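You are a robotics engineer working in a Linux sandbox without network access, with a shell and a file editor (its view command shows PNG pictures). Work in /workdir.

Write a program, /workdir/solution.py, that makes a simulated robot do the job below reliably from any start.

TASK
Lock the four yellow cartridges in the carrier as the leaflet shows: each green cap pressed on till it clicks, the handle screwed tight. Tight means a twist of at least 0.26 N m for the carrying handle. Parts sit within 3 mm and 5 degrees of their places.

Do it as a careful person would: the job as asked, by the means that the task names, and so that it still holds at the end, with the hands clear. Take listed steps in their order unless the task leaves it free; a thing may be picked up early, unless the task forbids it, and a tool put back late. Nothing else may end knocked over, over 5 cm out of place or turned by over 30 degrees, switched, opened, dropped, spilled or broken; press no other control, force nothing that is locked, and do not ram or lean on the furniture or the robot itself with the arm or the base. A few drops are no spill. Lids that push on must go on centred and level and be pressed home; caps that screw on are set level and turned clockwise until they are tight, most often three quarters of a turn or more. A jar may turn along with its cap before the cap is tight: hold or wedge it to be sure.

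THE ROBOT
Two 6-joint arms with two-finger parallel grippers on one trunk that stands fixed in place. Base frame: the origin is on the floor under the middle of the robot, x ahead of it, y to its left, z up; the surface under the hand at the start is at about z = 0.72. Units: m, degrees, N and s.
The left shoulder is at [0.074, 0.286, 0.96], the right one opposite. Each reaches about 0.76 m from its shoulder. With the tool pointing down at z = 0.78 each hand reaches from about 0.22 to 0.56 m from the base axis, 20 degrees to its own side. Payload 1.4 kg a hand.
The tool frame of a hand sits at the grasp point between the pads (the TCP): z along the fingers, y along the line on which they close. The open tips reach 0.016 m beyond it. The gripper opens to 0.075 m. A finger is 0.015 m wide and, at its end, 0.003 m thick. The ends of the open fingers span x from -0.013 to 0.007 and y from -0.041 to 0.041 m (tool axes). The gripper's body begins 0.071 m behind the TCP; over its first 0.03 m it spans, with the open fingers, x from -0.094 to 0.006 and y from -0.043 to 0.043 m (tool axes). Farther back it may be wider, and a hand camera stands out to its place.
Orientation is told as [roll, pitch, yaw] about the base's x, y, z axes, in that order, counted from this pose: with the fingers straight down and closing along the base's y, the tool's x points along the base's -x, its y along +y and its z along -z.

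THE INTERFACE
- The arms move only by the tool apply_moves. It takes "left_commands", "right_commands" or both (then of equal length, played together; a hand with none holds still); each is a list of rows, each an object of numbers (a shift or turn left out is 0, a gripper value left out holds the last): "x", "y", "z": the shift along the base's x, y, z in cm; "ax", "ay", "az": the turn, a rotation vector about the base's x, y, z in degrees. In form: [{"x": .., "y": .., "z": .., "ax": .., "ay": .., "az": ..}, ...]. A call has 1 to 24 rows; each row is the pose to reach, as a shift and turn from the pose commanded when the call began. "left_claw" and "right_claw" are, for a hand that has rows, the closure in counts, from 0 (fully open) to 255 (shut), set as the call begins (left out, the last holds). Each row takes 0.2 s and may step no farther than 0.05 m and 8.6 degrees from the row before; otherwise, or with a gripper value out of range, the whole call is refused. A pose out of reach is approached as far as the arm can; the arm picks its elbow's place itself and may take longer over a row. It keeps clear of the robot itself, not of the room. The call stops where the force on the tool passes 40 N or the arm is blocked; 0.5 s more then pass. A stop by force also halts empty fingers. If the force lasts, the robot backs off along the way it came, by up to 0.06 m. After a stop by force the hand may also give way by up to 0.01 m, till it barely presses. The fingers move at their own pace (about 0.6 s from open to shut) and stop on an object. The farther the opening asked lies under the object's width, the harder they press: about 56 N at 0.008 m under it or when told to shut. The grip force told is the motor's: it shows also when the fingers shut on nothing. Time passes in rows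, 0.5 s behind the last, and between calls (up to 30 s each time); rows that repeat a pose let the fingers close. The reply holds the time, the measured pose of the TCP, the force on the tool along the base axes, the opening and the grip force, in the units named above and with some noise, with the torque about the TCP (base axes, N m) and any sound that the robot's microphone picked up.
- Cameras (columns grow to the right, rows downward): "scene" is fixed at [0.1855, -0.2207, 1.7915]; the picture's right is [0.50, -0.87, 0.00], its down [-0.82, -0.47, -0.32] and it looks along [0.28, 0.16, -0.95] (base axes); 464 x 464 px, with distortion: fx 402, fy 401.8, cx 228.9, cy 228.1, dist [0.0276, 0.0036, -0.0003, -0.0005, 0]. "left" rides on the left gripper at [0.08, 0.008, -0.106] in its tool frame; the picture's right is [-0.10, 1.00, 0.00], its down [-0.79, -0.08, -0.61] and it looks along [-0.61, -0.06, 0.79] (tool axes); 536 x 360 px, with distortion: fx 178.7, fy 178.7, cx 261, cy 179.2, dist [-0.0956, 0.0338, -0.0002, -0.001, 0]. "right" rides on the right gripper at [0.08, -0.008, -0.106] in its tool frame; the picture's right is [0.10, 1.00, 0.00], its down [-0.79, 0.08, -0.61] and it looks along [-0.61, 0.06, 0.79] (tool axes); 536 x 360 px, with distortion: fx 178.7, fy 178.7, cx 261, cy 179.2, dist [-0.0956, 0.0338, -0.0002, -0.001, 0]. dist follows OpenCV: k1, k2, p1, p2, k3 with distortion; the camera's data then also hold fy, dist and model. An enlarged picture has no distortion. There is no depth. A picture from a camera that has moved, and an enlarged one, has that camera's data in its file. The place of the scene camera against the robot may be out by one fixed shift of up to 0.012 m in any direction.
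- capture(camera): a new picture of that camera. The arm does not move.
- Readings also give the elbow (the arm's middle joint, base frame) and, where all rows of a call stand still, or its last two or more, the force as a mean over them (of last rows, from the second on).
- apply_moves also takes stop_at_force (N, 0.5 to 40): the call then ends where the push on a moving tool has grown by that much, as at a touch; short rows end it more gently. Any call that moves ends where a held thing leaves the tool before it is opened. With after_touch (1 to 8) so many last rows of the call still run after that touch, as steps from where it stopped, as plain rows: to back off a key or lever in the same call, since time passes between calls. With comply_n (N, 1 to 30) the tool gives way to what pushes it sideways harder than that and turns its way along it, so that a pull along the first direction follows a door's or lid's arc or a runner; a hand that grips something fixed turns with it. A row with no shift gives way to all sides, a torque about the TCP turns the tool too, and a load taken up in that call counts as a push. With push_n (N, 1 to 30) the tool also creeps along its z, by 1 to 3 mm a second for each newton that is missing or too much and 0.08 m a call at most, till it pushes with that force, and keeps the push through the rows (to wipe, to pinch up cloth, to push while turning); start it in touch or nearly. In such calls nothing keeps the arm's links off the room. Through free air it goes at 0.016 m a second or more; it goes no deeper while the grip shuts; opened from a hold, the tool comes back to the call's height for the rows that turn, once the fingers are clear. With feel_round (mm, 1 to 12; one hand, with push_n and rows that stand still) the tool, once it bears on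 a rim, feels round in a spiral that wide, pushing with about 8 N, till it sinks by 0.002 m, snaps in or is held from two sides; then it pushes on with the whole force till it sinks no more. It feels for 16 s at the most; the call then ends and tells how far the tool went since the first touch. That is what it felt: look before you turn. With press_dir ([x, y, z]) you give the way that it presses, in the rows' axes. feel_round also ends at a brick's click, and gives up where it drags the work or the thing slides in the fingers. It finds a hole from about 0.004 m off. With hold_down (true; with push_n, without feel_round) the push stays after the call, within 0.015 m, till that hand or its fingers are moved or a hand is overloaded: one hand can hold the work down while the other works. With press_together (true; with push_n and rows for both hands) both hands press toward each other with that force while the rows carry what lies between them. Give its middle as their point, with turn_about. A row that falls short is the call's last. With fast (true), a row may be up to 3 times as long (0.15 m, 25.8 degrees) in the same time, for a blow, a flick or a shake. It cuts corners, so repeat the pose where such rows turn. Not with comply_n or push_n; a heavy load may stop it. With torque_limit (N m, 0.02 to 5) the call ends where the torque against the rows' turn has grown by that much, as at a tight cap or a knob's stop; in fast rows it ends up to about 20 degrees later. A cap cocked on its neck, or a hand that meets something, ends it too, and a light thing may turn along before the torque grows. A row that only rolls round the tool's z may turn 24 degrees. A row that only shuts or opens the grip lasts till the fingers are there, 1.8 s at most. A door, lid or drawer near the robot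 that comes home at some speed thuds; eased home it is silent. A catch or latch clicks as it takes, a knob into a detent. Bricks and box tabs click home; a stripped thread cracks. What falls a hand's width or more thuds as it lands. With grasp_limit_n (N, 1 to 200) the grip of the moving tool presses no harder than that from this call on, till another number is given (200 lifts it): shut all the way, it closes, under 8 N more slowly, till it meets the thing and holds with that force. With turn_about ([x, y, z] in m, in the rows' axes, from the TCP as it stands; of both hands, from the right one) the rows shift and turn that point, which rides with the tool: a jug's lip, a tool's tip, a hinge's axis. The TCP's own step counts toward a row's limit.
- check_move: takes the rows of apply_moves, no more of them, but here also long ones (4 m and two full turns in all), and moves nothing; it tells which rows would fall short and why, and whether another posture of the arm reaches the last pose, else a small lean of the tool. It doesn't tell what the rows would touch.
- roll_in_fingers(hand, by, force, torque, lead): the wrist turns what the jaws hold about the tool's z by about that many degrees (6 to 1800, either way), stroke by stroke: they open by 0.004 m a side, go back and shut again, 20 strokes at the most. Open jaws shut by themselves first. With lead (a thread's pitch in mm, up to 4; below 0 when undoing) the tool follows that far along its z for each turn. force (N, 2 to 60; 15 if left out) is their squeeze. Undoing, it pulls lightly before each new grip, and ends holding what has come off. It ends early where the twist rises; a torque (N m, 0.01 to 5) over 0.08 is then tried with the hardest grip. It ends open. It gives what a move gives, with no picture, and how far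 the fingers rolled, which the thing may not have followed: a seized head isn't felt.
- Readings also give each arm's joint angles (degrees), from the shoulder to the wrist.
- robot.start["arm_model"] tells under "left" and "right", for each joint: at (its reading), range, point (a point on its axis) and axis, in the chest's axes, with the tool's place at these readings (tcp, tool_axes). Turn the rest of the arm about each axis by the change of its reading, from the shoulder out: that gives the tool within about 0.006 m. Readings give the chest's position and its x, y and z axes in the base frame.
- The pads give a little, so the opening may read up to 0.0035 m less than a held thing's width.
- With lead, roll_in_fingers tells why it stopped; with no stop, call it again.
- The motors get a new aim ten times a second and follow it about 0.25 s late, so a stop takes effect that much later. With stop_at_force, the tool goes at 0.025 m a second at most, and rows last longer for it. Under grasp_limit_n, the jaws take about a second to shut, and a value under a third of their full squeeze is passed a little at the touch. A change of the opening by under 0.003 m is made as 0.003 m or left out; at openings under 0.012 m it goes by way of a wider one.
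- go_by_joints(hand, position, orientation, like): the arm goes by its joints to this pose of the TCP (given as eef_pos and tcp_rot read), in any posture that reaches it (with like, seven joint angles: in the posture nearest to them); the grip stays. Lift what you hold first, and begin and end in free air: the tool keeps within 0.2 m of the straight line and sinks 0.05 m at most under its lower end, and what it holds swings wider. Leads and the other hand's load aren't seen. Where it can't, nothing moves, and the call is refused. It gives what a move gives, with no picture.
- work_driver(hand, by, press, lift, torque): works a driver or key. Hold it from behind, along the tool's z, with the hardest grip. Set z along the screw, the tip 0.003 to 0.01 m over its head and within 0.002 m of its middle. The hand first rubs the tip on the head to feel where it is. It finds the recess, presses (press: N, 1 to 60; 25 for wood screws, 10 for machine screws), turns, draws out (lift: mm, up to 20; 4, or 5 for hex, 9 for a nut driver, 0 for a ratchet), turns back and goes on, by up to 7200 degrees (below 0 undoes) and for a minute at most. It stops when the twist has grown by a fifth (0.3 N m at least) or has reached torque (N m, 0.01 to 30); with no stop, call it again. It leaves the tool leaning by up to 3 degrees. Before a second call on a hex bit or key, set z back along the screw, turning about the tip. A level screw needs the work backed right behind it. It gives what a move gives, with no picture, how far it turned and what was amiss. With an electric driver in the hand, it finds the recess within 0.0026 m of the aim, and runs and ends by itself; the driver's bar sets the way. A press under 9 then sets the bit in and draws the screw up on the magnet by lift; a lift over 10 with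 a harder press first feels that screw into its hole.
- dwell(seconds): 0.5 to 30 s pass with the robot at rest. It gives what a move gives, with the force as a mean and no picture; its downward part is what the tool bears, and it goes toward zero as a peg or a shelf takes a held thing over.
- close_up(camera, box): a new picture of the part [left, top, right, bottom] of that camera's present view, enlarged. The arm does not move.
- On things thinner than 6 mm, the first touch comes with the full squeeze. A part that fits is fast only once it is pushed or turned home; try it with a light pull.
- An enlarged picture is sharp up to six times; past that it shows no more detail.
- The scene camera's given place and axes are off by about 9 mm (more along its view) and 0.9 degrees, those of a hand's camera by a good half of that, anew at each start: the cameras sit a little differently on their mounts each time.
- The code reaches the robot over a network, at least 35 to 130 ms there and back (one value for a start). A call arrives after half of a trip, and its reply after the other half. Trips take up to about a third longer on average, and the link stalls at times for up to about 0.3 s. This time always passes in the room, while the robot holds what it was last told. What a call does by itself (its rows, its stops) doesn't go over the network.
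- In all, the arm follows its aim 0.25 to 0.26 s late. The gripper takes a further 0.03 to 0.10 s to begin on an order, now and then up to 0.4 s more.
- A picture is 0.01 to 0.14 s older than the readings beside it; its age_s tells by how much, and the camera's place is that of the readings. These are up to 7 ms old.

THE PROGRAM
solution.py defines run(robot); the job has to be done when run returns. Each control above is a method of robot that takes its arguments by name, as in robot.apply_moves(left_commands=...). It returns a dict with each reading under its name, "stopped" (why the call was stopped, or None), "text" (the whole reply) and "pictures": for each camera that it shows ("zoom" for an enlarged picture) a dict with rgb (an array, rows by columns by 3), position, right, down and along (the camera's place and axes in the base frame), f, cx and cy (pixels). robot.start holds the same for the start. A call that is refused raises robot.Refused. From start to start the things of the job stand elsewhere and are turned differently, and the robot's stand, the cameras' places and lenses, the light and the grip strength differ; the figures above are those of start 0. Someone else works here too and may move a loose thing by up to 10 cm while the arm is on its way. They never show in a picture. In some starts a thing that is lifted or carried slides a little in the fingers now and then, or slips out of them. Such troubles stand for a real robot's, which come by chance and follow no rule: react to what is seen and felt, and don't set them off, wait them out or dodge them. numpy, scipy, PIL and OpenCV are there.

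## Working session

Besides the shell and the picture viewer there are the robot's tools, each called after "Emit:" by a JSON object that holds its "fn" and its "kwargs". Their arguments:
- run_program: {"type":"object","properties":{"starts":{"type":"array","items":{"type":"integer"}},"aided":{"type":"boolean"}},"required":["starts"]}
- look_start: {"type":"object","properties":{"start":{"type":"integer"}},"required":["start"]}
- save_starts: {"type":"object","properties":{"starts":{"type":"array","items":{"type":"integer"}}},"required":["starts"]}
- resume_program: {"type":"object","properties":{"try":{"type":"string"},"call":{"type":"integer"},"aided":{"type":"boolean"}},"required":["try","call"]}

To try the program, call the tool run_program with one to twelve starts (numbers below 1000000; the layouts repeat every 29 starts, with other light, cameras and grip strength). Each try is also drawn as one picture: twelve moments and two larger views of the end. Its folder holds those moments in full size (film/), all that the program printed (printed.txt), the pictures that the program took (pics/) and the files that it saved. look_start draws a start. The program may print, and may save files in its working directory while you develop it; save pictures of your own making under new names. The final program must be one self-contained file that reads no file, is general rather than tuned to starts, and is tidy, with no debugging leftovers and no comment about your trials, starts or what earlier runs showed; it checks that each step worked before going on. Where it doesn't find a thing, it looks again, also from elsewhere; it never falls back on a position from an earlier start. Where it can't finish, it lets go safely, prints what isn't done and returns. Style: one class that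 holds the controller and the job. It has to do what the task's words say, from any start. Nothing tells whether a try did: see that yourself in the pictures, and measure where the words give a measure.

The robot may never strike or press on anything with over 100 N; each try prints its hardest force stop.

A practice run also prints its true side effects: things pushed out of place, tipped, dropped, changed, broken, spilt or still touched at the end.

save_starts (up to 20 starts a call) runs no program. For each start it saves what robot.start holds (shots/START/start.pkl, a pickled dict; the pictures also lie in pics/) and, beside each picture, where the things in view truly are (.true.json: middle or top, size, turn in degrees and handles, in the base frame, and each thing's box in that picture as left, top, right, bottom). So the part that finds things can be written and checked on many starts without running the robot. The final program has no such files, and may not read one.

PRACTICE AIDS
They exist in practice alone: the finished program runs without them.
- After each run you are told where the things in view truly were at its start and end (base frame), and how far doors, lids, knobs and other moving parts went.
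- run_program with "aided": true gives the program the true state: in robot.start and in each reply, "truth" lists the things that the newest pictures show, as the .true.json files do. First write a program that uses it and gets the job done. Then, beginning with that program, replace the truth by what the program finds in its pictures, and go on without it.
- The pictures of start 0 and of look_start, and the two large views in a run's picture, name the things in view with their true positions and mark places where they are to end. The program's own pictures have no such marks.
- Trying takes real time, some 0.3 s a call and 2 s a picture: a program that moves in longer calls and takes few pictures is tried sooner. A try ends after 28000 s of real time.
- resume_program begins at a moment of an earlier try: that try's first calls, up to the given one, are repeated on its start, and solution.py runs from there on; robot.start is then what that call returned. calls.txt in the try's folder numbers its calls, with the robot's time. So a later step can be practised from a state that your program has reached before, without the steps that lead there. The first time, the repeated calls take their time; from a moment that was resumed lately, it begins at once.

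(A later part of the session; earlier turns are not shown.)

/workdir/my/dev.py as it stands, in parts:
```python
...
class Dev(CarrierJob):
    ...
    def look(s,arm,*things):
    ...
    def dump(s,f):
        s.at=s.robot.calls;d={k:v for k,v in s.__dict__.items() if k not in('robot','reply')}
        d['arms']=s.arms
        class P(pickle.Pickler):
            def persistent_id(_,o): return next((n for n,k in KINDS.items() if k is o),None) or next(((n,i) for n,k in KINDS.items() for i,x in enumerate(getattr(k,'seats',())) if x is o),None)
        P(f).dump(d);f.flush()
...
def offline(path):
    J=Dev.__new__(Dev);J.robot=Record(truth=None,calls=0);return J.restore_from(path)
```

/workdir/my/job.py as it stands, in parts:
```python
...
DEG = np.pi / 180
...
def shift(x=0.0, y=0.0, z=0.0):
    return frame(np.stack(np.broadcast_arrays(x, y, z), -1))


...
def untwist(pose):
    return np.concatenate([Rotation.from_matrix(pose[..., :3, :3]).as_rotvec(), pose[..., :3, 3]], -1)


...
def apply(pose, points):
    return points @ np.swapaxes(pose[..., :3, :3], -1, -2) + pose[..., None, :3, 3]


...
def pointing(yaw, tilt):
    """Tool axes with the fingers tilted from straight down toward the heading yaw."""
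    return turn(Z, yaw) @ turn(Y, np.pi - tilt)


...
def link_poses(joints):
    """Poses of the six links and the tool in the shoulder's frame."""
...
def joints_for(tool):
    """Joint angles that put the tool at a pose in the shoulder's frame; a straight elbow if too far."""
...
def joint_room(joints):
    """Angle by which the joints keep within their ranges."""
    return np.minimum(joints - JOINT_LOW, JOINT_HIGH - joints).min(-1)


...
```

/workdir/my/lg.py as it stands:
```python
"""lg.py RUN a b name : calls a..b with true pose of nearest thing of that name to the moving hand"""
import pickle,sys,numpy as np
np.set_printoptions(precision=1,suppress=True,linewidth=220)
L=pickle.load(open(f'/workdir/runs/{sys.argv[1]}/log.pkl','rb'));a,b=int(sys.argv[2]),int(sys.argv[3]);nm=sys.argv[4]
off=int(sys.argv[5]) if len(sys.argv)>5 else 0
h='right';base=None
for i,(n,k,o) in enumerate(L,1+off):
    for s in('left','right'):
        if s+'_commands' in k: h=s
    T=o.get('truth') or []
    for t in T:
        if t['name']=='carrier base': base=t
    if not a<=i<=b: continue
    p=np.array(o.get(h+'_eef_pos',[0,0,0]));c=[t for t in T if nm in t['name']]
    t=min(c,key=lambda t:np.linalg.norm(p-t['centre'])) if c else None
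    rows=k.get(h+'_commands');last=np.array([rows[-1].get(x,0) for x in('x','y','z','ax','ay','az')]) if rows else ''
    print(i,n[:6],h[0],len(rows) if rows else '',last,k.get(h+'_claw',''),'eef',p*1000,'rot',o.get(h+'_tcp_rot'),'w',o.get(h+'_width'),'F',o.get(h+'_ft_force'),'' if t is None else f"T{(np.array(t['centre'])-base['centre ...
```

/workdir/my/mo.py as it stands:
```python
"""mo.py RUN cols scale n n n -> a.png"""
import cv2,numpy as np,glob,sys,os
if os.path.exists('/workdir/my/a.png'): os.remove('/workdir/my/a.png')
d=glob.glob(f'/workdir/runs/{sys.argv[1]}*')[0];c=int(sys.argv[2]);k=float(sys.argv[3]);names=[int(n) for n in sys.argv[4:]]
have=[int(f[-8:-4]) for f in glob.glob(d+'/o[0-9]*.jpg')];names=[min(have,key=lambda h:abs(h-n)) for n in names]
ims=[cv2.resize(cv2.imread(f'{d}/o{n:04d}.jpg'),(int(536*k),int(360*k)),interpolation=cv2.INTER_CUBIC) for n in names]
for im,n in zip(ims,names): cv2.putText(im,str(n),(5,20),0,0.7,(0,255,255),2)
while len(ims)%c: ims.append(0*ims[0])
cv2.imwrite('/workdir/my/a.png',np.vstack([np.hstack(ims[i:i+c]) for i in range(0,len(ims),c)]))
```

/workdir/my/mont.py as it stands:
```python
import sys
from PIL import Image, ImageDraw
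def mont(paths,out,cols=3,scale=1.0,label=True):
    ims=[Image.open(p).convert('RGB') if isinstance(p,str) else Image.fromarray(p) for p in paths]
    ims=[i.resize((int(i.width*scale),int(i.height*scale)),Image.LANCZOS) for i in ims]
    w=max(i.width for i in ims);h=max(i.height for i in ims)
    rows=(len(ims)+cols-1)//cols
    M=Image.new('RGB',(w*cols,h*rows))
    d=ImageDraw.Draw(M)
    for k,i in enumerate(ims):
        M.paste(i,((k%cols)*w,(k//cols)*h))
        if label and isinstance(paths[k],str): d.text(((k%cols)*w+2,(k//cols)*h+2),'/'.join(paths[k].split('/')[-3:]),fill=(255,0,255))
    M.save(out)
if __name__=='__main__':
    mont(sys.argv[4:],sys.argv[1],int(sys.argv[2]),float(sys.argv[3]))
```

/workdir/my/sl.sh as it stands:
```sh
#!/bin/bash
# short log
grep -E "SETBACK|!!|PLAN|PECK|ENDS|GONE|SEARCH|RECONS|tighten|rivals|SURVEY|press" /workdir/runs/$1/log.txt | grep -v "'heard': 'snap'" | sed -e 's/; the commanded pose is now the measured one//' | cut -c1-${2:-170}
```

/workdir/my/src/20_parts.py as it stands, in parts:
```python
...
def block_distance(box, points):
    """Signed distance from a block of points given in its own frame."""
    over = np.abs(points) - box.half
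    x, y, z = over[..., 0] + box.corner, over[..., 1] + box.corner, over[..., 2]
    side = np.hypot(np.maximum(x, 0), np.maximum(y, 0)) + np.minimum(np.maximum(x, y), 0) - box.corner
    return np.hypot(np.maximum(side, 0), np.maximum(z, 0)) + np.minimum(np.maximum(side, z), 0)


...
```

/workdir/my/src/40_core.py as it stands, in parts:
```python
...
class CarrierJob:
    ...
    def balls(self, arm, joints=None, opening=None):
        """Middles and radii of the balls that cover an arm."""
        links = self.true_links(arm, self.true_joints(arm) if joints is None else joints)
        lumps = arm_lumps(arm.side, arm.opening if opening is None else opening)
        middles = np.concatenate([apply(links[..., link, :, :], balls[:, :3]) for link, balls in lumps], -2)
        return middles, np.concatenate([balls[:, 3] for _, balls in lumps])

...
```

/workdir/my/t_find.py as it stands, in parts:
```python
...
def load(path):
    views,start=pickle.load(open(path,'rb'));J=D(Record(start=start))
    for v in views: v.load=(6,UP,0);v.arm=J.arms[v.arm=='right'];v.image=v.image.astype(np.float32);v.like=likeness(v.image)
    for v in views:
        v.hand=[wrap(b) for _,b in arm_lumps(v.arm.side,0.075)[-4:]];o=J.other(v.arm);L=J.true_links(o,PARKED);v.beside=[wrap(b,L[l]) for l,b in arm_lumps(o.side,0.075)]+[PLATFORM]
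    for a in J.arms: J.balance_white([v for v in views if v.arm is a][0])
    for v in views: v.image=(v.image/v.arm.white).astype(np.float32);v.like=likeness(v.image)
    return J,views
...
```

```bash
cd /workdir; my/sl.sh 033_start4; grep ringed runs/033_start4/log.txt
```

```text
  #26 t43 rivals cartridge ['m0.70 f5582 ax[1.  0.2]', 'm0.72 f5624 ax[-1.  -0.2]']
  #26 t43 rivals cartridge ['m0.68 f4165 ax[-1.  -0.2]', 'm0.73 f4118 ax[1.  0.2]']
  #26 t43 rivals handle ['m0.77 f1176 ax[0.3 0.9]', 'm0.45 f923 ax[ 0.6 -0.7]', 'm0.50 f853 ax[-0.9 -0.3]']
SURVEY []
  #30 t60 ENDS votes -0.31 axis[-1. -0.] err[-26.5  -1.7  -0. ] true[279.  115.  -77.5] tilt 90.2/90 yaw 92.0
  #34 t66 ENDS votes 0.02 axis[-1. -0.] err[-26.7  -1.9   0.1] true[279.  115.  -77.5] tilt 90.2/90 yaw 92.0
  #38 t72 ENDS votes -0.23 axis[-1. -0.] err[-26.9  -1.8   0. ] true[279.  115.  -77.5] tilt 90.2/90 yaw 92.0
  #41 t74 ENDS votes -0.57 axis[-1. -0.] err[-26.7  -2.9  -0.1] true[284.  239.  -77.5] tilt 90.2/90 yaw 93.0
#41 t74 PLAN cartridge at[440.9 149.6 820.7] right cost 0.5 w65 tilt 50 -> seat[498.5 -32.5 742.2] lean 0
  #59 t97 RECONSIDERED cartridge 0.59->0.82 err[-0.8 -0.4  0.9] true[ 45.  -46.   53.5] tilt 4.2/5 yaw -136.0
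   #71 t116 press at[-1.   0.6  1.9] lean[-0.3  0. ] F[-1.9 -0.6  0.6]
   #72 t120 press at[-1.1  1.2  2.1] lean[-0.3 -0.1] F[ 2.2  0.8 -0.3]
#77 t124 PLAN cartridge at[309.5 178.4 820.3] left cost 0.6 w65 tilt 50 -> seat[499.4  46.7 742.2] lean 0
   #107 t169 press at[-0.   2.3  2.9] lean[0.3 0.1] F[0.8 0.6 0.9]
   #108 t173 press at[-0.2  0.6  2.2] lean[-0.1  0.3] F[-11.4   2.7  -0.6]
#113 t177 PLAN cartridge at[736.2 244.1 752.8] left cost 13.2 w65 tilt 130 -> stop[317.5 293.6 768. ] lean 90
#143 t217 SETBACK no cartridge can be grasped
  #144 t217 rivals cartridge ['m0.57 f369 ax[-0.9  0.3]', 'm0.55 f371 ax[ 0.9 -0.3]']
  #146 t227 RECONSIDERED cartridge 0.37->0.81 err[ 0.3 -0.6  0.2] true[279.  115.  -77.5] tilt 90.1/90 yaw 92.0
#146 t227 SEARCH lost ['cartridge']
#149 t234 SEARCH lost ['cartridge']
#152 t240 SEARCH lost ['cartridge']
#154 t242 SEARCH lost ['cartridge']
  #156 t246 rivals cartridge ['m0.71 f4070 ax[-0.3  0.9]', 'm0.69 f4250 ax[ 0.3 -0.9]']
#156 t246 SEARCH lost []
  #159 t250 ENDS votes 0.10 axis[1. 0.] err[ 1.2 -0.5  0.1] true[279.  115.  -77.5] tilt 90.0/90 yaw 92.0
  #163 t256 ENDS votes 0.59 axis[1. 0.] err[ 1.3 -0.5  0.2] true[279.  115.  -77.5] tilt 89.9/90 yaw 92.0
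  #167 t263 ENDS votes 0.49 axis[ 0.5 -0.9] err[ 1.7 -1.4 -0.4] true[-91.  204.  -62.5] tilt 90.1/90 yaw 31.0
  #171 t270 ENDS votes 0.99 axis[ 0.5 -0.9] err[ 1.6 -1.4 -0.4] true[-91.  204.  -62.5] tilt 90.0/90 yaw 31.0
#171 t270 PLAN cartridge at[364.4 219.4 767.7] left cost 2.1 w65 tilt 80 -> seat[419.1  48.  742.2] lean 0
  #187 t293 RECONSIDERED cartridge 0.50->0.68 err[1.6 0.6 3.2] true[-44.   40.   55.5] tilt 5.3/6 yaw 143.0
   #195 t308 press at[ 4.1 -0.4  5.1] lean[-1.3  0. ] F[-0.1  2.9 -0.4]
   #196 t312 press at[ 4.  -0.5  5.3] lean[-1.2 -0. ] F[ 1.9 -1.2 -3.6]
#201 t317 PLAN cartridge at[727.8 123.4 753.3] left cost 15.2 w65 tilt 140 -> stop[377.5 226.4 768. ] lean 90
#204 t327 SETBACK the cartridge isn't where it was
  #205 t327 rivals cartridge ['m0.08 f201 ax[-0.6  0.8]', 'm0.07 f200 ax[ 0.6 -0.8]']
  #205 t327 rivals cartridge ['m0.00 f167 ax[ 0.6 -0.8]', 'm0.15 f166 ax[-0.6  0.8]']
  #205 t327 rivals cartridge ['m0.08 f259 ax[-0.6  0.8]', 'm0.33 f256 ax[ 0.6 -0.8]']
  #205 t327 rivals cartridge ['m0.11 f1102 ax[-0.5  0.9]', 'm0.32 f475 ax[ 0.6 -0.8]']
  #205 t327 rivals cartridge ['m0.30 f386 ax[-0.6  0.8]', 'm0.27 f410 ax[ 0.6 -0.8]']
  #205 t327 rivals cartridge ['m0.00 f192 ax[ 0.5 -0.9]', 'm0.11 f187 ax[-0.5  0.9]']
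  #207 t335 rivals cartridge ['m0.32 f466 ax[-0.9  0.3]', 'm0.34 f482 ax[ 0.9 -0.3]']
  #207 t335 rivals cartridge ['m0.34 f758 ax[-0.9  0.3]', 'm0.77 f1185 ax[ 1. -0.]', 'm0.16 f509 ax[-0.6 -0.8]']
#207 t335 SEARCH lost []
  #210 t337 ENDS votes 0.51 axis[1. 0.] err[ 1.  -0.1  0.1] true[279.  115.  -77.5] tilt 90.1/90 yaw 92.0
#210 t337 PLAN cartridge at[728.9 122.4 753.1] left cost 16.3 w65 tilt 130 -> stop[377.5 226.4 768. ] lean 90
#213 t343 SETBACK the cartridge isn't where it was
  #214 t343 rivals cartridge ['m0.37 f222 ax[ 0.6 -0.8]', 'm0.34 f226 ax[-0.6  0.8]']
  #214 t343 rivals cartridge ['m0.39 f272 ax[-0.6  0.8]', 'm0.40 f296 ax[ 0.6 -0.8]']
  #214 t343 rivals cartridge ['m0.25 f205 ax[ 0.6 -0.8]', 'm0.21 f216 ax[-0.6  0.8]']
  #214 t343 rivals cartridge ['m0.14 f898 ax[-0.3  0.9]', 'm0.21 f921 ax[ 0.3 -0.9]']
  #214 t343 rivals cartridge ['m0.30 f659 ax[-0.6  0.8]', 'm0.05 f1094 ax[ 0.5 -0.9]']
  #214 t343 rivals cartridge ['m0.11 f213 ax[ 0.6 -0.8]', 'm0.10 f206 ax[-0.6  0.8]']
  #217 t351 rivals cartridge ['m0.33 f487 ax[-0.9  0.3]', 'm0.34 f500 ax[ 0.9 -0.3]']
  #217 t351 rivals cartridge ['m0.31 f780 ax[-0.9  0.3]', 'm0.77 f1228 ax[ 1. -0.]', 'm0.19 f509 ax[-0.6 -0.8]']
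#217 t351 SEARCH lost []
  #220 t354 ENDS votes 0.11 axis[1. 0.] err[1.1 1.  0.1] true[279.  115.  -77.5] tilt 90.2/90 yaw 92.0
  #224 t360 ENDS votes 0.43 axis[1. 0.] err[ 1.4  0.2 -0. ] true[279.  115.  -77.5] tilt 89.9/90 yaw 92.0
  #228 t365 ENDS votes 0.51 axis[1. 0.] err[ 1.4  0.1 -0.1] true[279.  115.  -77.5] tilt 89.9/90 yaw 92.0
#228 t365 PLAN cartridge at[729.5 123.5 752.9] left cost 17.5 w65 tilt 140 -> stop[377.5 226.4 768. ] lean 90
#254 t398 PLAN cartridge at[416.4 302.7 767.9] left cost 3.2 w65 tilt 70 -> seat[420.3 -31.8 742.4] lean 0
  #286 t451 PECK aim[0. 0.] touched[2.3 0.1] h18.8
   #295 t467 press at[ 2.8  1.5 18.1] lean[-2.4 -0.9] F[-6.3  1.6  9. ]
   #296 t471 press at[ 2.8  1.3 18.1] lean[-2.7 -1. ] F[-3.6 -3.   7.7]
   #297 t475 press at[ 1.8  0.7 17.2] lean[-2.7 -1.2] F[-4.8  0.3  5.4]
   #298 t479 press at[-1.2  0.3 16.1] lean[-2.5 -1.3] F[-7.5  3.8  5.9]
   !! #299 {'stopped': 'stopped in row 8 (left hand): the force on the tool passed its limit at 60 N (the readings are from after the stop)'}
   #299 t481 press at[-13.9  -0.3   4.6] lean[-0.3 -2.8] F[-0.2 -2.   3.1]
   !! #300 {'stopped': 'stopped in row 8 (left hand): the force on the tool passed its limit at 40 N (the readings are from after the stop)'}
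   #300 t483 press at[ 1.9  1.2 -5.1] lean[-0.2  0.1] F[-2.   3.   2.2]
#305 t487 PLAN yoke plate at[ 488.5 -327.5  753.8] right cost 1.0 w30 tilt 30 -> seat[459.6   8.  915. ] lean 0
#344 t529 PLAN cap at[ 282.3 -124.1  744.1] right cost 1.8 w23 tilt 20 -> seat[420.1 -32.  924. ] lean 0
   #371 t563 press at[ 1.5  0.6 -0.6] lean[-0.1  0.4] F[-4.  -2.3 -3.4]
#376 t567 PLAN cap at[ 366.4 -126.6  744. ] left cost 1.9 w23 tilt 20 -> seat[421.4  47.8 924. ] lean 0
   #402 t601 press at[-0.2 -0.4 -0.2] lean[0.  0.2] F[-8.9  5.4 -5. ]
#407 t604 PLAN cap at[ 511.3 -205.3  744.2] right cost 2.2 w23 tilt 25 -> seat[500.1 -31.9 924.2] lean 0
   #433 t634 press at[-0.2  0.   0.5] lean[-0.6  0.2] F[ 4.   2.5 -1.1]
#438 t638 PLAN cap at[ 597.1 -262.8  744.3] right cost 2.7 w23 tilt 35 -> seat[500.8  48.2 924.1] lean 0
   #465 t667 press at[ 0.5 -0.8 -0.2] lean[0.2 0. ] F[-8.3 -7.1 -4.9]
#470 t670 PLAN handle at[ 302.9 -179.1  746.9] right cost 8.7 w32 tilt 100 -> stop[ 295.6 -160.   753.2] lean 103
#499 t701 PLAN handle at[ 318.8 -160.6  747.6] right cost 2.6 w32 tilt 80 -> seat[460.3   7.2 946.1] lean 0
   !! #634 {'stopped': 'stopped in row 15 (right hand): the torque grew by the amount asked'}
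   !! #636 {'stopped': 'stopped in row 8 (right hand): the torque grew by the amount asked'}
  #636 t950 tighten w57.1 T-0.02 F[0.9, 0.4, 1.1] stopped in row 8 (right hand): the torque grew by the amount err[-0.3  0.1 -0.3] true[  0.    0.  205.5] tilt 0.1/0 yaw 
     ringed seen 0.67 px/mm 1.8 q [0.013, 0.025, 0.03, 0.032, 0.033]
     ringed seen 1.00 px/mm 1.9 q [0.021, 0.023, 0.061, 0.114, 0.129]
     ringed seen 1.00 px/mm 1.6 q [0.013, 0.013, 0.026, 0.051, 0.058]
     ringed seen 0.67 px/mm 1.7 q [0.007, 0.009, 0.01, 0.015, 0.028]
     ringed seen 1.00 px/mm 1.5 q [0.032, 0.078, 0.089, 0.108, 0.174]
     ringed seen 0.33 px/mm 1.6 q [0.086, 0.086, 0.138, 0.191, 0.191]
     ringed seen 1.00 px/mm 1.9 q [0.007, 0.011, 0.036, 0.05, 0.11]
     ringed seen 0.67 px/mm 1.8 q [0.002, 0.008, 0.014, 0.022, 0.036]
     ringed seen 0.17 px/mm 1.3 q [0.058, 0.058, 0.058, 0.058, 0.058]
     ringed seen 0.33 px/mm 1.5 q [0.001, 0.001, 0.005, 0.01, 0.01]
     ringed seen 0.83 px/mm 1.6 q [0.002, 0.068, 0.162, 0.165, 0.178]
     ringed seen 1.00 px/mm 1.9 q [0.005, 0.012, 0.016, 0.032, 0.103]
     ringed seen 1.00 px/mm 1.9 q [0.005, 0.008, 0.034, 0.053, 0.198]
     ringed seen 0.67 px/mm 1.8 q [0.014, 0.018, 0.023, 0.031, 0.047]
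     ringed seen 1.00 px/mm 1.7 q [0.018, 0.025, 0.033, 0.045, 0.082]
```

```bash
cd /workdir/my; awk '/#254 t398 PLAN/{f=1} f' ../runs/033_start4/log.txt | head -42 | cut -c1-190; python3 lg.py 033_start4 276 301 gas | cut -c1-10,50-220
```

```text
#254 t398 PLAN cartridge at[416.4 302.7 767.9] left cost 3.2 w65 tilt 70 -> seat[420.3 -31.8 742.4] lean 0
  #257 t402 look cartridge m0.82 p0.87 err[-0.2 -0.1 -0. ] true[-40.  303.  -62.5] tilt 89.8/90 yaw 150.0
  #260 t404 look cartridge m0.85 p0.86 err[ 0.7 -1.5 -0.1] true[-40.  303.  -62.5] tilt 90.0/90 yaw 150.0
  #262 t407 at grasp miss[ 0.3  0.8 -0.2]
  #265 t410 look cartridge m0.65 p0.84 err[ 0.1 -2.  -0.8] true[-45.  300.  -27.5] tilt 91.7/91 yaw 150.0 hand[95.4 -0.4 33.3] BAD carrier 0.00/8/p0.69
  #268 t418 look cartridge m0.51 p0.85 err[-1.1  0.3 -2.7] true[-46.  -52.   60.5] tilt 4.6/5 yaw 105.0 hand[95.4 -0.3 33.2]
   #274 t425 sink at[ 2.3 -2.7 26. ] lean[-4.1 -3. ] F[-0.8  0.4 -2.3]
   #275 t426 sink at[ 2.8 -2.8 22.7] lean[-4.1 -3.1] F[-1.   0.5 -2. ]
   #276 t428 sink at[ 3.5 -3.8 22.2] lean[-4.3 -2.6] F[-0.9 -0.5 -1. ]
   #277 t430 sunk at[ 3.6 -3.1 23. ] lean[-4.2 -2.4] F[ 0.4 -1.   1.9]
   #278 t432 sink at[ 4.3 -0.4 20.8] lean[-4.4 -2.9] F[-0.9  2.6 -2.2]
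   #279 t434 sink at[ 5.  -1.1 20.9] lean[-4.6 -2.7] F[-0.7  1.6 -1.3]
   #280 t436 sunk at[ 4.4 -0.5 21.7] lean[-4.4 -2.6] F[ 0.4 -0.2  1. ]
   #281 t439 sink at[ 2.7 -0.7 20.7] lean[-4.6 -3.4] F[ 0.  -5.4 -3.9]
   #282 t441 sunk at[ 2.4 -1.  21.2] lean[-4.2 -3. ] F[ 2.1 -3.   0.5]
   #283 t444 sink at[ 2.9  2.5 20.3] lean[-4.3 -3.5] F[-2.1  3.4 -1.1]
   #284 t446 sunk at[ 2.6  2.1 21.2] lean[-4.2 -3.5] F[ 2.8 -2.7 -0.9]
   #285 t448 sink at[ 5.6 -1.3 20.3] lean[-4.7 -2.8] F[ 2.8 -7.3 -5.2]
   #286 t451 sunk at[ 2.3  0.1 18.8] lean[-4.  -2.9] F[0.1 0.  1.3]
  #286 t451 PECK aim[0. 0.] touched[2.3 0.1] h18.8
   #291 t457 sink at[-0.3  0.4 24.1] lean[-3.7 -3.7] F[ 0.8 -0.9 -0.8]
   #292 t458 sink at[-0.1  0.1 18. ] lean[-3.8 -3.4] F[-0.3 -0.9 -1. ]
   #293 t460 sink at[ 1.7  2.2 18.2] lean[-1.6 -0.9] F[-6.   8.1  0.9]
   #294 t463 sunk at[ 1.2  1.6 19.6] lean[-1.  -0.7] F[-1.4  1.   2.7]
   #295 t467 press at[ 2.8  1.5 18.1] lean[-2.4 -0.9] F[-6.3  1.6  9. ]
   #296 t471 press at[ 2.8  1.3 18.1] lean[-2.7 -1. ] F[-3.6 -3.   7.7]
   #297 t475 press at[ 1.8  0.7 17.2] lean[-2.7 -1.2] F[-4.8  0.3  5.4]
   #298 t479 press at[-1.2  0.3 16.1] lean[-2.5 -1.3] F[-7.5  3.8  5.9]
   !! #299 {'stopped': 'stopped in row 8 (left hand): the force on the tool passed its limit at 60 N (the readings are from after the stop); the commanded pose is now the measured one'}
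   #299 t481 press at[-13.9  -0.3   4.6] lean[-0.3 -2.8] F[-0.2 -2.   3.1]
   !! #300 {'stopped': 'stopped in row 8 (left hand): the force on the tool passed its limit at 40 N (the readings are from after the stop); the commanded pose is now the measured one'}
   #300 t483 press at[ 1.9  1.2 -5.1] lean[-0.2  0.1] F[-2.   3.   2.2]
  #305 t487 look cartridge m0.53 p0.85 err[-0.3  0.7  0.7] true[-40.  -40.    8.5] tilt 0.1/0 yaw 103.0
#305 t487 SEATED cartridge err[-0.1  0.1 -1.1] true[-40.  -40.    8.5] tilt 0.1/0 yaw 103.0
saved at0305 cpu 75
#305 t487 PLAN yoke plate at[ 488.5 -327.5  753.8] right cost 1.0 w30 tilt 30 -> seat[459.6   8.  915. ] lean 0
  #310 t496 look yoke plate m0.98 p0.98 err[-3.1 -1.2  0.7] true[  30. -335.   12.] tilt 0.1/0 yaw -90.0
  #317 t501 look yoke plate m0.99 p0.98 err[-2.8 -1.2  0.7] true[  30. -335.   12.] tilt 0.1/0 yaw -90.0
  #321 t505 at grasp miss[-0.4  0.6 -0.7]
  #325 t508 look yoke plate m0.94 p0.97 err[-2.5 -1.   0.8] true[  29. -334.   47.] tilt 0.1/0 yaw -90.0 hand[ 9.1 -0.  22.4]
  #328 t512 look yoke plate m0.84 p0.98 err[-0.9  0.6 -1.3] true[ -4.  -2. 237.] tilt 1.0/1 yaw -90.0 hand[ 8.7 -0.2 22.3]
   #333 t518 sink at[-0.3 -1.1 31.2] lean[0.  0.3] F[-3.2 -3.4 -2. ]
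276 apply_ef [415.6 -25.3 868.5] rot [7.3, -75.6, 4.6] w 0.0662 F [-0.9, -0.5, -1.0] T[-42. -48. 127.] 6 105.0  
277 apply_ef [415.5 -24.5 867.5] rot [7.4, -75.2, 4.6] w 0.0662 F [0.4, -1.0, 1.9] T[-42. -47. 127.] 5 105.0  
278 apply_eef [413.8 -25.  867.2] rot [8.5, -75.7, 3.9] w 0.0662 F [-0.9, 2.6, -2.2] T[-43. -46. 126.] 6 106.0  
279 apply_ef [414.2 -25.4 867.3] rot [7.7, -75.9, 4.8] w 0.0662 F [-0.7, 1.6, -1.3] T[-42. -46. 126.] 6 106.0  
280 apply_ef [413.4 -24.8 866.3] rot [8.0, -75.5, 4.4] w 0.0662 F [0.4, -0.2, 1.0] T[-43. -46. 126.] 6 106.0  
281 apply_eef [416.  -22.1 866.8] rot [10.7, -75.9, 1.5] w 0.0662 F [0.0, -5.4, -3.9] T[-42. -45. 125.] 6 105.0  
282 apply_ef [416.  -21.8 865.6] rot [9.6, -75.2, 2.5] w 0.0662 F [2.1, -3.0, 0.5] T[-42. -44. 125.] 6 105.0  
283 apply_eef [415.7 -23.5 866.6] rot [10.8, -75.6, 1.6] w 0.0662 F [-2.1, 3.4, -1.1] T[-41. -45. 125.] 6 105.0  
284 apply_ef [415.  -24.2 865.7] rot [11.5, -75.3, 0.8] w 0.0662 F [2.8, -2.7, -0.9] T[-42. -45. 125.] 6 106.0  
285 apply_eef [414.2 -22.6 866.6] rot [7.8, -76.0, 4.8] w 0.0662 F [2.8, -7.3, -5.2] T[-43. -44. 124.] 6 106.0  
286 apply_ef [411.8 -21.6 863.4] rot [9.3, -75.0, 2.8] w 0.0662 F [0.1, 0.0, 1.3] T[-45. -44. 123.] 6 105.0  
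287 apply_ef [411.  -21.6 882.1] rot [9.7, -75.1, 2.2] w 0.0662 F [-2.6, 7.6, -2.9] T[-46. -43. 140.] 7 105.0  
288 apply_ef [413.5 -22.3 884.6] rot [9.7, -74.9, 2.6] w 0.0662 F [-0.5, 2.8, -2.5] T[-45. -45. 143.] 6 105.0  
289 apply_ef [413.5 -24.7 879.4] rot [9.4, -75.2, 2.6] w 0.0662 F [-0.2, -0.7, -1.7] T[-44. -47. 138.] 7 105.0  
290 apply_ef [412.1 -23.1 876.9] rot [11.0, -75.1, 1.1] w 0.0662 F [-0.1, -0.7, -2.3] T[-45. -44. 135.] 7 105.0  
291 apply_ef [411.6 -23.1 870.5] rot [11.6, -75.0, 0.5] w 0.0662 F [0.8, -0.9, -0.8] T[-45. -44. 129.] 7 105.0  
292 apply_ef [411.5 -23.1 864.3] rot [10.8, -75.1, 1.2] w 0.0662 F [-0.3, -0.9, -1.0] T[-45. -44. 123.] 7 105.0  
293 apply_ef [417.7 -17.6 864.9] rot [2.3, -72.8, 10.1] w 0.0662 F [-6.0, 8.1, 0.9] T[-42. -41. 124.] 4 105.0  
294 apply_eef [417.7 -17.9 864.5] rot [2.5, -71.9, 9.7] w 0.0662 F [-1.4, 1.0, 2.7] T[-41. -41. 124.] 3 105.0  
295 apply_eef [417.  -18.4 863.7] rot [2.2, -73.4, 10.3] w 0.0662 F [-6.3, 1.6, 9.0] T[-42. -41. 124.] 4 105.0  
296 apply_16.5 -18.6 863.6] rot [2.1, -73.7, 10.4] w 0.0662 F [-3.6, -3.0, 7.7] T[-42. -42. 124.] 4 106.0  
297 apply_15.4 -19.6 862.8] rot [2.9, -73.8, 9.6] w 0.066 F [-4.8, 0.3, 5.4] T[-44. -42. 123.] 5 105.0  
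298 apply_12.8 -20.2 861.8] rot [3.3, -73.6, 9.1] w 0.066 F [-7.5, 3.8, 5.9] T[-46. -43. 122.] 7 105.0  
299 apply_04.  -23.4 850.4] rot [9.1, -71.5, 1.6] w 0.066 F [-0.2, -2.0, 3.1] T[-55. -47. 113.] 11 103.0 stopped in row 8 (left hand): the force on the too 
300 apply_eef [419.8 -16.9 840.5] rot [0.2, -71.1, 11.9] w 0.066 F [-2.0, 3.0, 2.2] T[-39. -40. 104.] 0 104.0 stopped in row 8 (left hand): the force on the too 
301 apply_ef [419.5 -17.7 840. ] rot [0.3, -71.1, 11.6] w 0.066 F [-1.7, 0.2, 5.1] T[-39. -40. 104.] 0 104.0  
```

```bash
cd /workdir/my; python3 mo.py 033_start4 3 1 142 143 203 204 212 213 261 272 273
```

```text
(no output)
```

View /workdir/my/a.png

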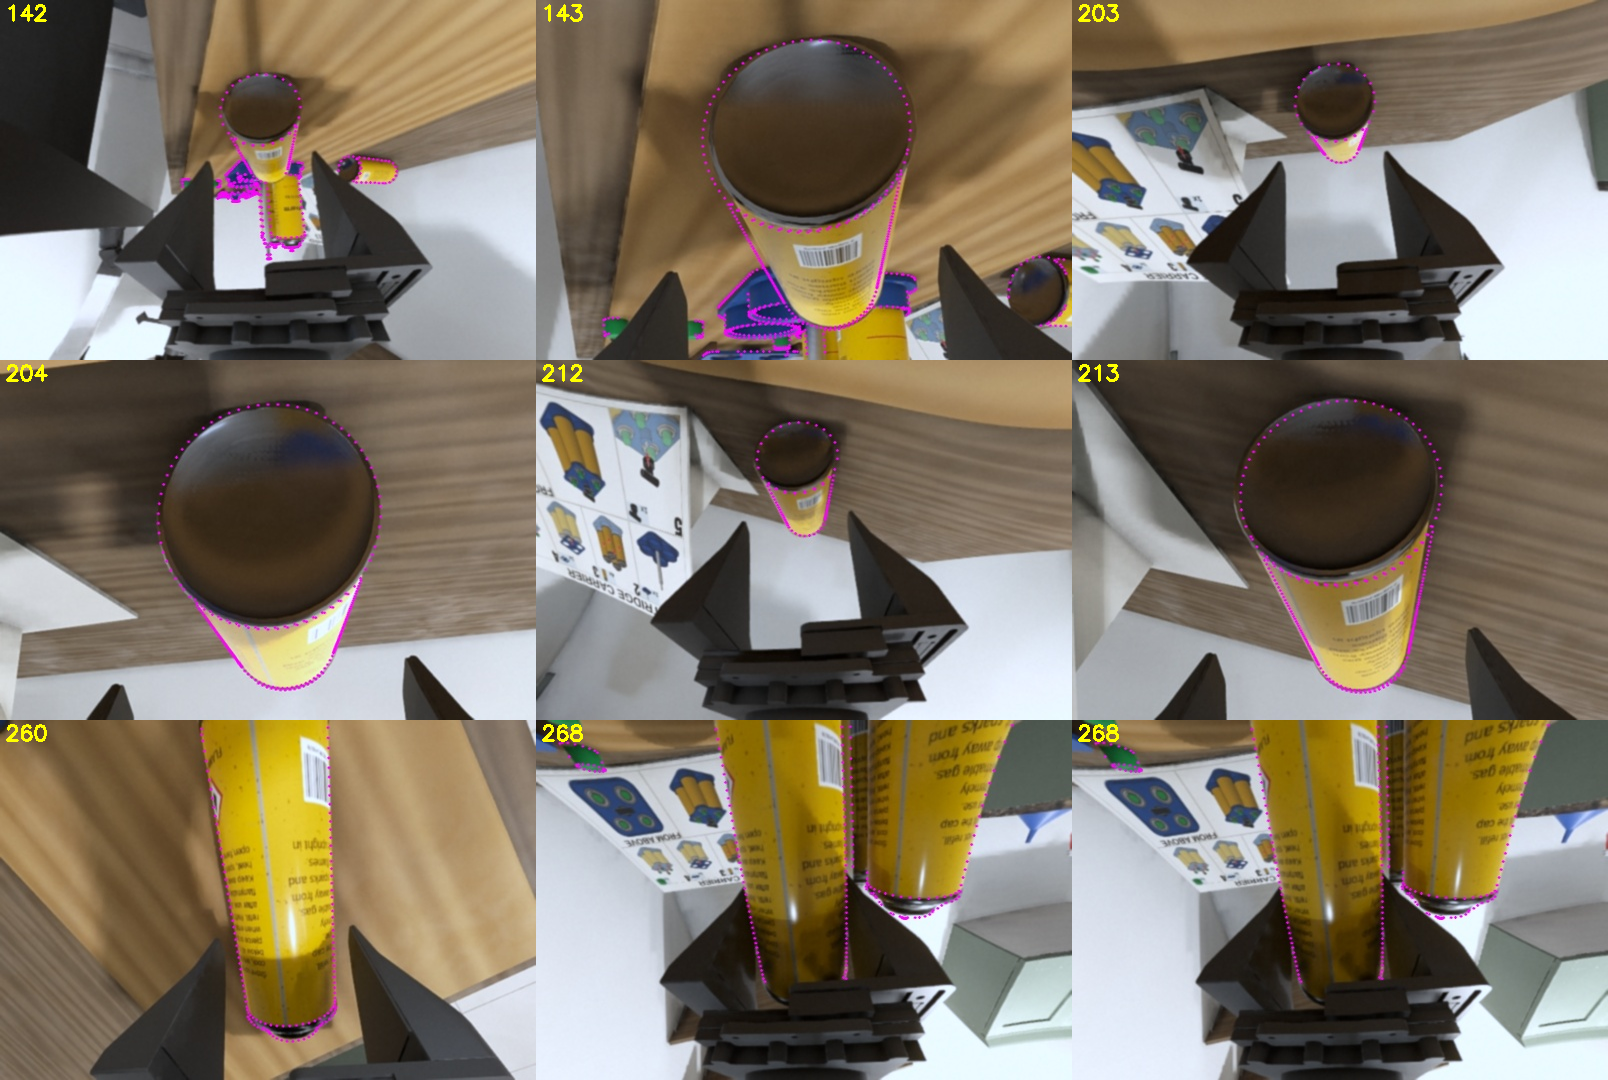

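```bash
cd /workdir/my; cat > relook.py <<'E'
"""replay saved looks offline"""
from dev import *
import dev,io,glob
def relook(path,quiet=True):
    st,armname,idx,shots,truth=pickle.load(open(path,'rb'))
    shots=[{k:{**p,'rgb':cv2.imdecode(p['rgb'],1)} for k,p in x.items()} for x in shots]
    J=offline(io.BytesIO(st));J.keep_looks=False;J.pics=False;J.reply={'time':0}
    for t in J.things+J.lost:
        for k,v in dict(told=False,tried=[]).items(): t.__dict__.setdefault(k,v)
    def close_up(**k):
        if len(shots)<2: raise KeyError
        return {'pictures':shots[1]}
    J.robot=Record(truth=truth,calls=J.at,capture=lambda **k:{'pictures':shots[0]},close_up=close_up)
    arm=J.arms[armname=='right'];things=[(J.things+J.lost)[i] for i in idx]
    return J,arm,things
def looks(pat): return sorted(glob.glob(f'/workdir/runs/{pat}/look*.pkl'))
if __name__=='__main__':
    dev.log=lambda *a:print(*a)
    for n in sys.argv[2:]:
        J,arm,things=relook(f'/workdir/runs/{sys.argv[1]}/look{int(n):04d}.pkl');J.look(arm,*things)
E
cat > x_body.py <<'E'
import sys; sys.path.insert(0,'/workdir/my')
from dev import *
def run(robot):
    J=Dev(robot);rng=np.random.default_rng(0);out=[];J.furniture=[]
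    while len(out)<500:
        arm=J.arms[len(out)%2]
        tool=shift(rng.uniform(0.14,0.3),rng.uniform(-0.35,0.35),rng.uniform(0.745,0.95))@pointing(rng.uniform(-150,150)*DEG,rng.uniform(-20,90)*DEG)
        q=joints_for(inv(arm.shoulder)@tool)
        if joint_room(q)<3*DEG or norm((arm.shoulder@link_poses(q)[6]-tool)[:3,3])>1e-4: continue
        pts,rad=J.balls(arm,q[None],0.045);g=min((block_distance(b,apply(inv(b.at),pts[0]))-rad).min() for b in J.body[:3])
        if not -0.015<g<0.05: continue
        mid=shift(0.12,0,0.06)@tool
        rows=[dict(zip(("x","y","z","ax","ay","az"),np.r_[(p[:3,3]-arm.reading[:3,3])*100,untwist(p@inv(arm.reading))[:3]/DEG].tolist())) for p in (mid,tool)]
        r=robot.check_move(**{arm.name+'_commands':rows});out.append((arm.name,tool,q,g,r['text']))
        if len(out)<5: print(g,{k:v for k,v in r.items() if k!='pictures'})
    pickle.dump(out,open('body.pkl','wb'))
E
cp x_body.py ../solution.py; python3 relook.py 033_start4 143 204 213
```

```text
  #141 t0 look cartridge m0.25 p0.53 err[-2.3 -0.1  0.1] true[-91.  204.  -62.5] tilt 90.0/90 yaw 31.0
  #202 t0 look cartridge m0.05 p0.51 err[0.7 0.2 0.3] true[279.  115.  -77.5] tilt 90.0/90 yaw 92.0
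  #211 t0 look cartridge m0.44 p0.45 err[ 1.  -0.1  0.1] true[279.  115.  -77.5] tilt 90.1/90 yaw 92.0
```

Emit:
{"fn": "run_program", "kwargs": {"starts": [3], "aided": true}}

```text
start 3: the program ran to its end; ended at 30 s after 500 calls; force stops 0; side effects: none; picture: runs/034_start3/film.png
truly, at the start (base frame, m): yellow gas cartridge middle [0.481, 0.422, 0.83], turned -8.0 degrees; yellow gas cartridge middle [0.468, 0.114, 0.768], turned 74.0 degrees; yellow gas cartridge middle [0.225, 0.193, 0.83], turned 166.0 degrees; yellow gas cartridge middle [0.326, 0.439, 0.83], turned -110.0 degrees; yoke plate middle [0.385, -0.315, 0.76], turned -90.0 degrees; carrying handle middle [0.226, -0.124, 0.748], turned -31.0 degrees; green stem cap middle [0.408, -0.101, 0.744], turned 99.0 degrees; green stem cap middle [0.482, -0.193, 0.744], turned -154.0 degrees; green stem cap middle [0.469, -0.032, 0.744], turned -167.0 degrees; green stem cap middle [0.221, -0.008, 0.744], turned 3.0 degrees; carrier base middle [0.355, 0.02, 0.843], turned -90.0 degrees; cartridge board middle [0.335, 0.02, 0.733], turned -90.0 degrees; carrier leaflet middle [0.66, -0.196, 0.853], turned -87.0 degrees
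truly, at the end (base frame, m): yellow gas cartridge middle [0.481, 0.422, 0.83], turned -8.0 degrees; yellow gas cartridge middle [0.468, 0.114, 0.768], turned 74.0 degrees; yellow gas cartridge middle [0.225, 0.193, 0.83], turned 166.0 degrees; yellow gas cartridge middle [0.326, 0.439, 0.83], turned -110.0 degrees; yoke plate middle [0.385, -0.315, 0.76], turned -90.0 degrees; carrying handle middle [0.226, -0.124, 0.748], turned -31.0 degrees; green stem cap middle [0.408, -0.101, 0.744], turned 99.0 degrees; green stem cap middle [0.482, -0.193, 0.744], turned -154.0 degrees; green stem cap middle [0.469, -0.032, 0.744], turned -167.0 degrees; green stem cap middle [0.221, -0.008, 0.744], turned 3.0 degrees; carrier base middle [0.355, 0.02, 0.843], turned -90.0 degrees; cartridge board middle [0.335, 0.02, 0.733], turned -90.0 degrees; carrier leaflet middle [0.66, -0.196, 0.853], turned -87.0 degrees
ot_top_z': [0.735, 0.753]}, {'name': 'carrier base', 'centre': [0.355, 0.02, 0.843], 'size': [0.166, 0.166, 0.216], 'yaw': -90.0, 'tilt': 0, 'foot_top_z': [0.735, 0.951]}, {'name': 'cartridge board', 'centre': [0.335, 0.02, 0.733], 'size': [0.88, 0.33, 0.027], 'yaw': -90.0, 'tilt': 0, 'foot_top_z': [0.72, 0.747]}, {'name': 'carrier leaflet', 'centre': [0.66, -0.196, 0.853], 'size': [0.42, 0.193, 0.265], 'yaw': -87.0, 'tilt': 0, 'foot_top_z': [0.72, 0.985]}]}
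0.046051318982272854 {'stopped': None, 'text': 'every row is in reach', 'every row is in reach': '', 'truth': [{'name': 'yellow gas cartridge', 'centre': [0.481, 0.422, 0.83], 'size': [0.066, 0.066, 0.191], 'yaw': -8.0, 'tilt': 0, 'foot_top_z': [0.735, 0.926]}, {'name': 'yellow gas cartridge', 'centre': [0.468, 0.114, 0.768], 'size': [0.066, 0.066, 0.191], 'yaw': 74.0, 'tilt': 90, 'foot_top_z': [0.722, 0.815]}, {'name': 'yellow gas cartridge', 'centre': [0.225, 0.193, 0.83], 'size': [0.066, 0.066, 0.191], 'yaw': 166.0, 'tilt': 0, 'foot_top_z': [0.735, 0.926]}, {'name': 'yellow gas cartridge', 'centre': [0.326, 0.439, 0.83], 'size': [0.066, 0.066, 0.191], 'yaw': -110.0, 'tilt': 0, 'foot_top_z': [0.735, 0.926]}, {'name': 'yoke plate', 'centre': [0.385, -0.315, 0.76], 'size': [0.15, 0.15, 0.026], 'yaw': -90.0, 'tilt': 0, 'foot_top_z': [0.747, 0.773]}, {'name': 'carrying handle', 'centre': [0.226, -0.124, 0.748], 'size': [0.058, 0.032, 0.049], 'yaw': -31.0, 'tilt': 103, 'foot_top_z': [0.726, 0.77]}, {'name': 'green stem cap', 'centre': [0.408, -0.101, 0.744], 'size': [0.025, 0.025, 0.018], 'yaw': 99.0, 'tilt': 0, 'foot_top_z': [0.735, 0.753]}, {'name': 'green stem cap', 'centre': [0.482, -0.193, 0.744], 'size': [0.025, 0.025, 0.018], 'yaw': -154.0, 'tilt': 0, 'foot_top_z': [0.735, 0.753]}, {'name': 'green stem cap', 'centre': [0.469, -0.032, 0.744], 'size': [0.025, 0.025, 0.018], 'yaw': -167.0, 'tilt': 0, 'foot_top_z': [0.735, 0.753]}, {'name': 'green stem cap', 'centre': [0.221, -0.008, 0.744], 'size': [0.025, 0.025, 0.018], 'yaw': 3.0, 'tilt': 0, 'foot_top_z': [0.735, 0.753]}, {'name': 'carrier base', 'centre': [0.355, 0.02, 0.843], 'size': [0.166, 0.166, 0.216], 'yaw': -90.0, 'tilt': 0, 'foot_top_z': [0.735, 0.951]}, {'name': 'cartridge board', 'centre': [0.335, 0.02, 0.733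], 'size': [0.88, 0.33, 0.027], 'yaw': -90.0, 'tilt': 0, 'foot_top_z': [0.72, 0.747]}, {'name': 'carrier leaflet', 'centre': [0.66, -0.196, 0.853], 'size': [0.42, 0.193, 0.265], 'yaw': -87.0, 'tilt': 0, 'foot_top_z': [0.72, 0.985]}]}
```

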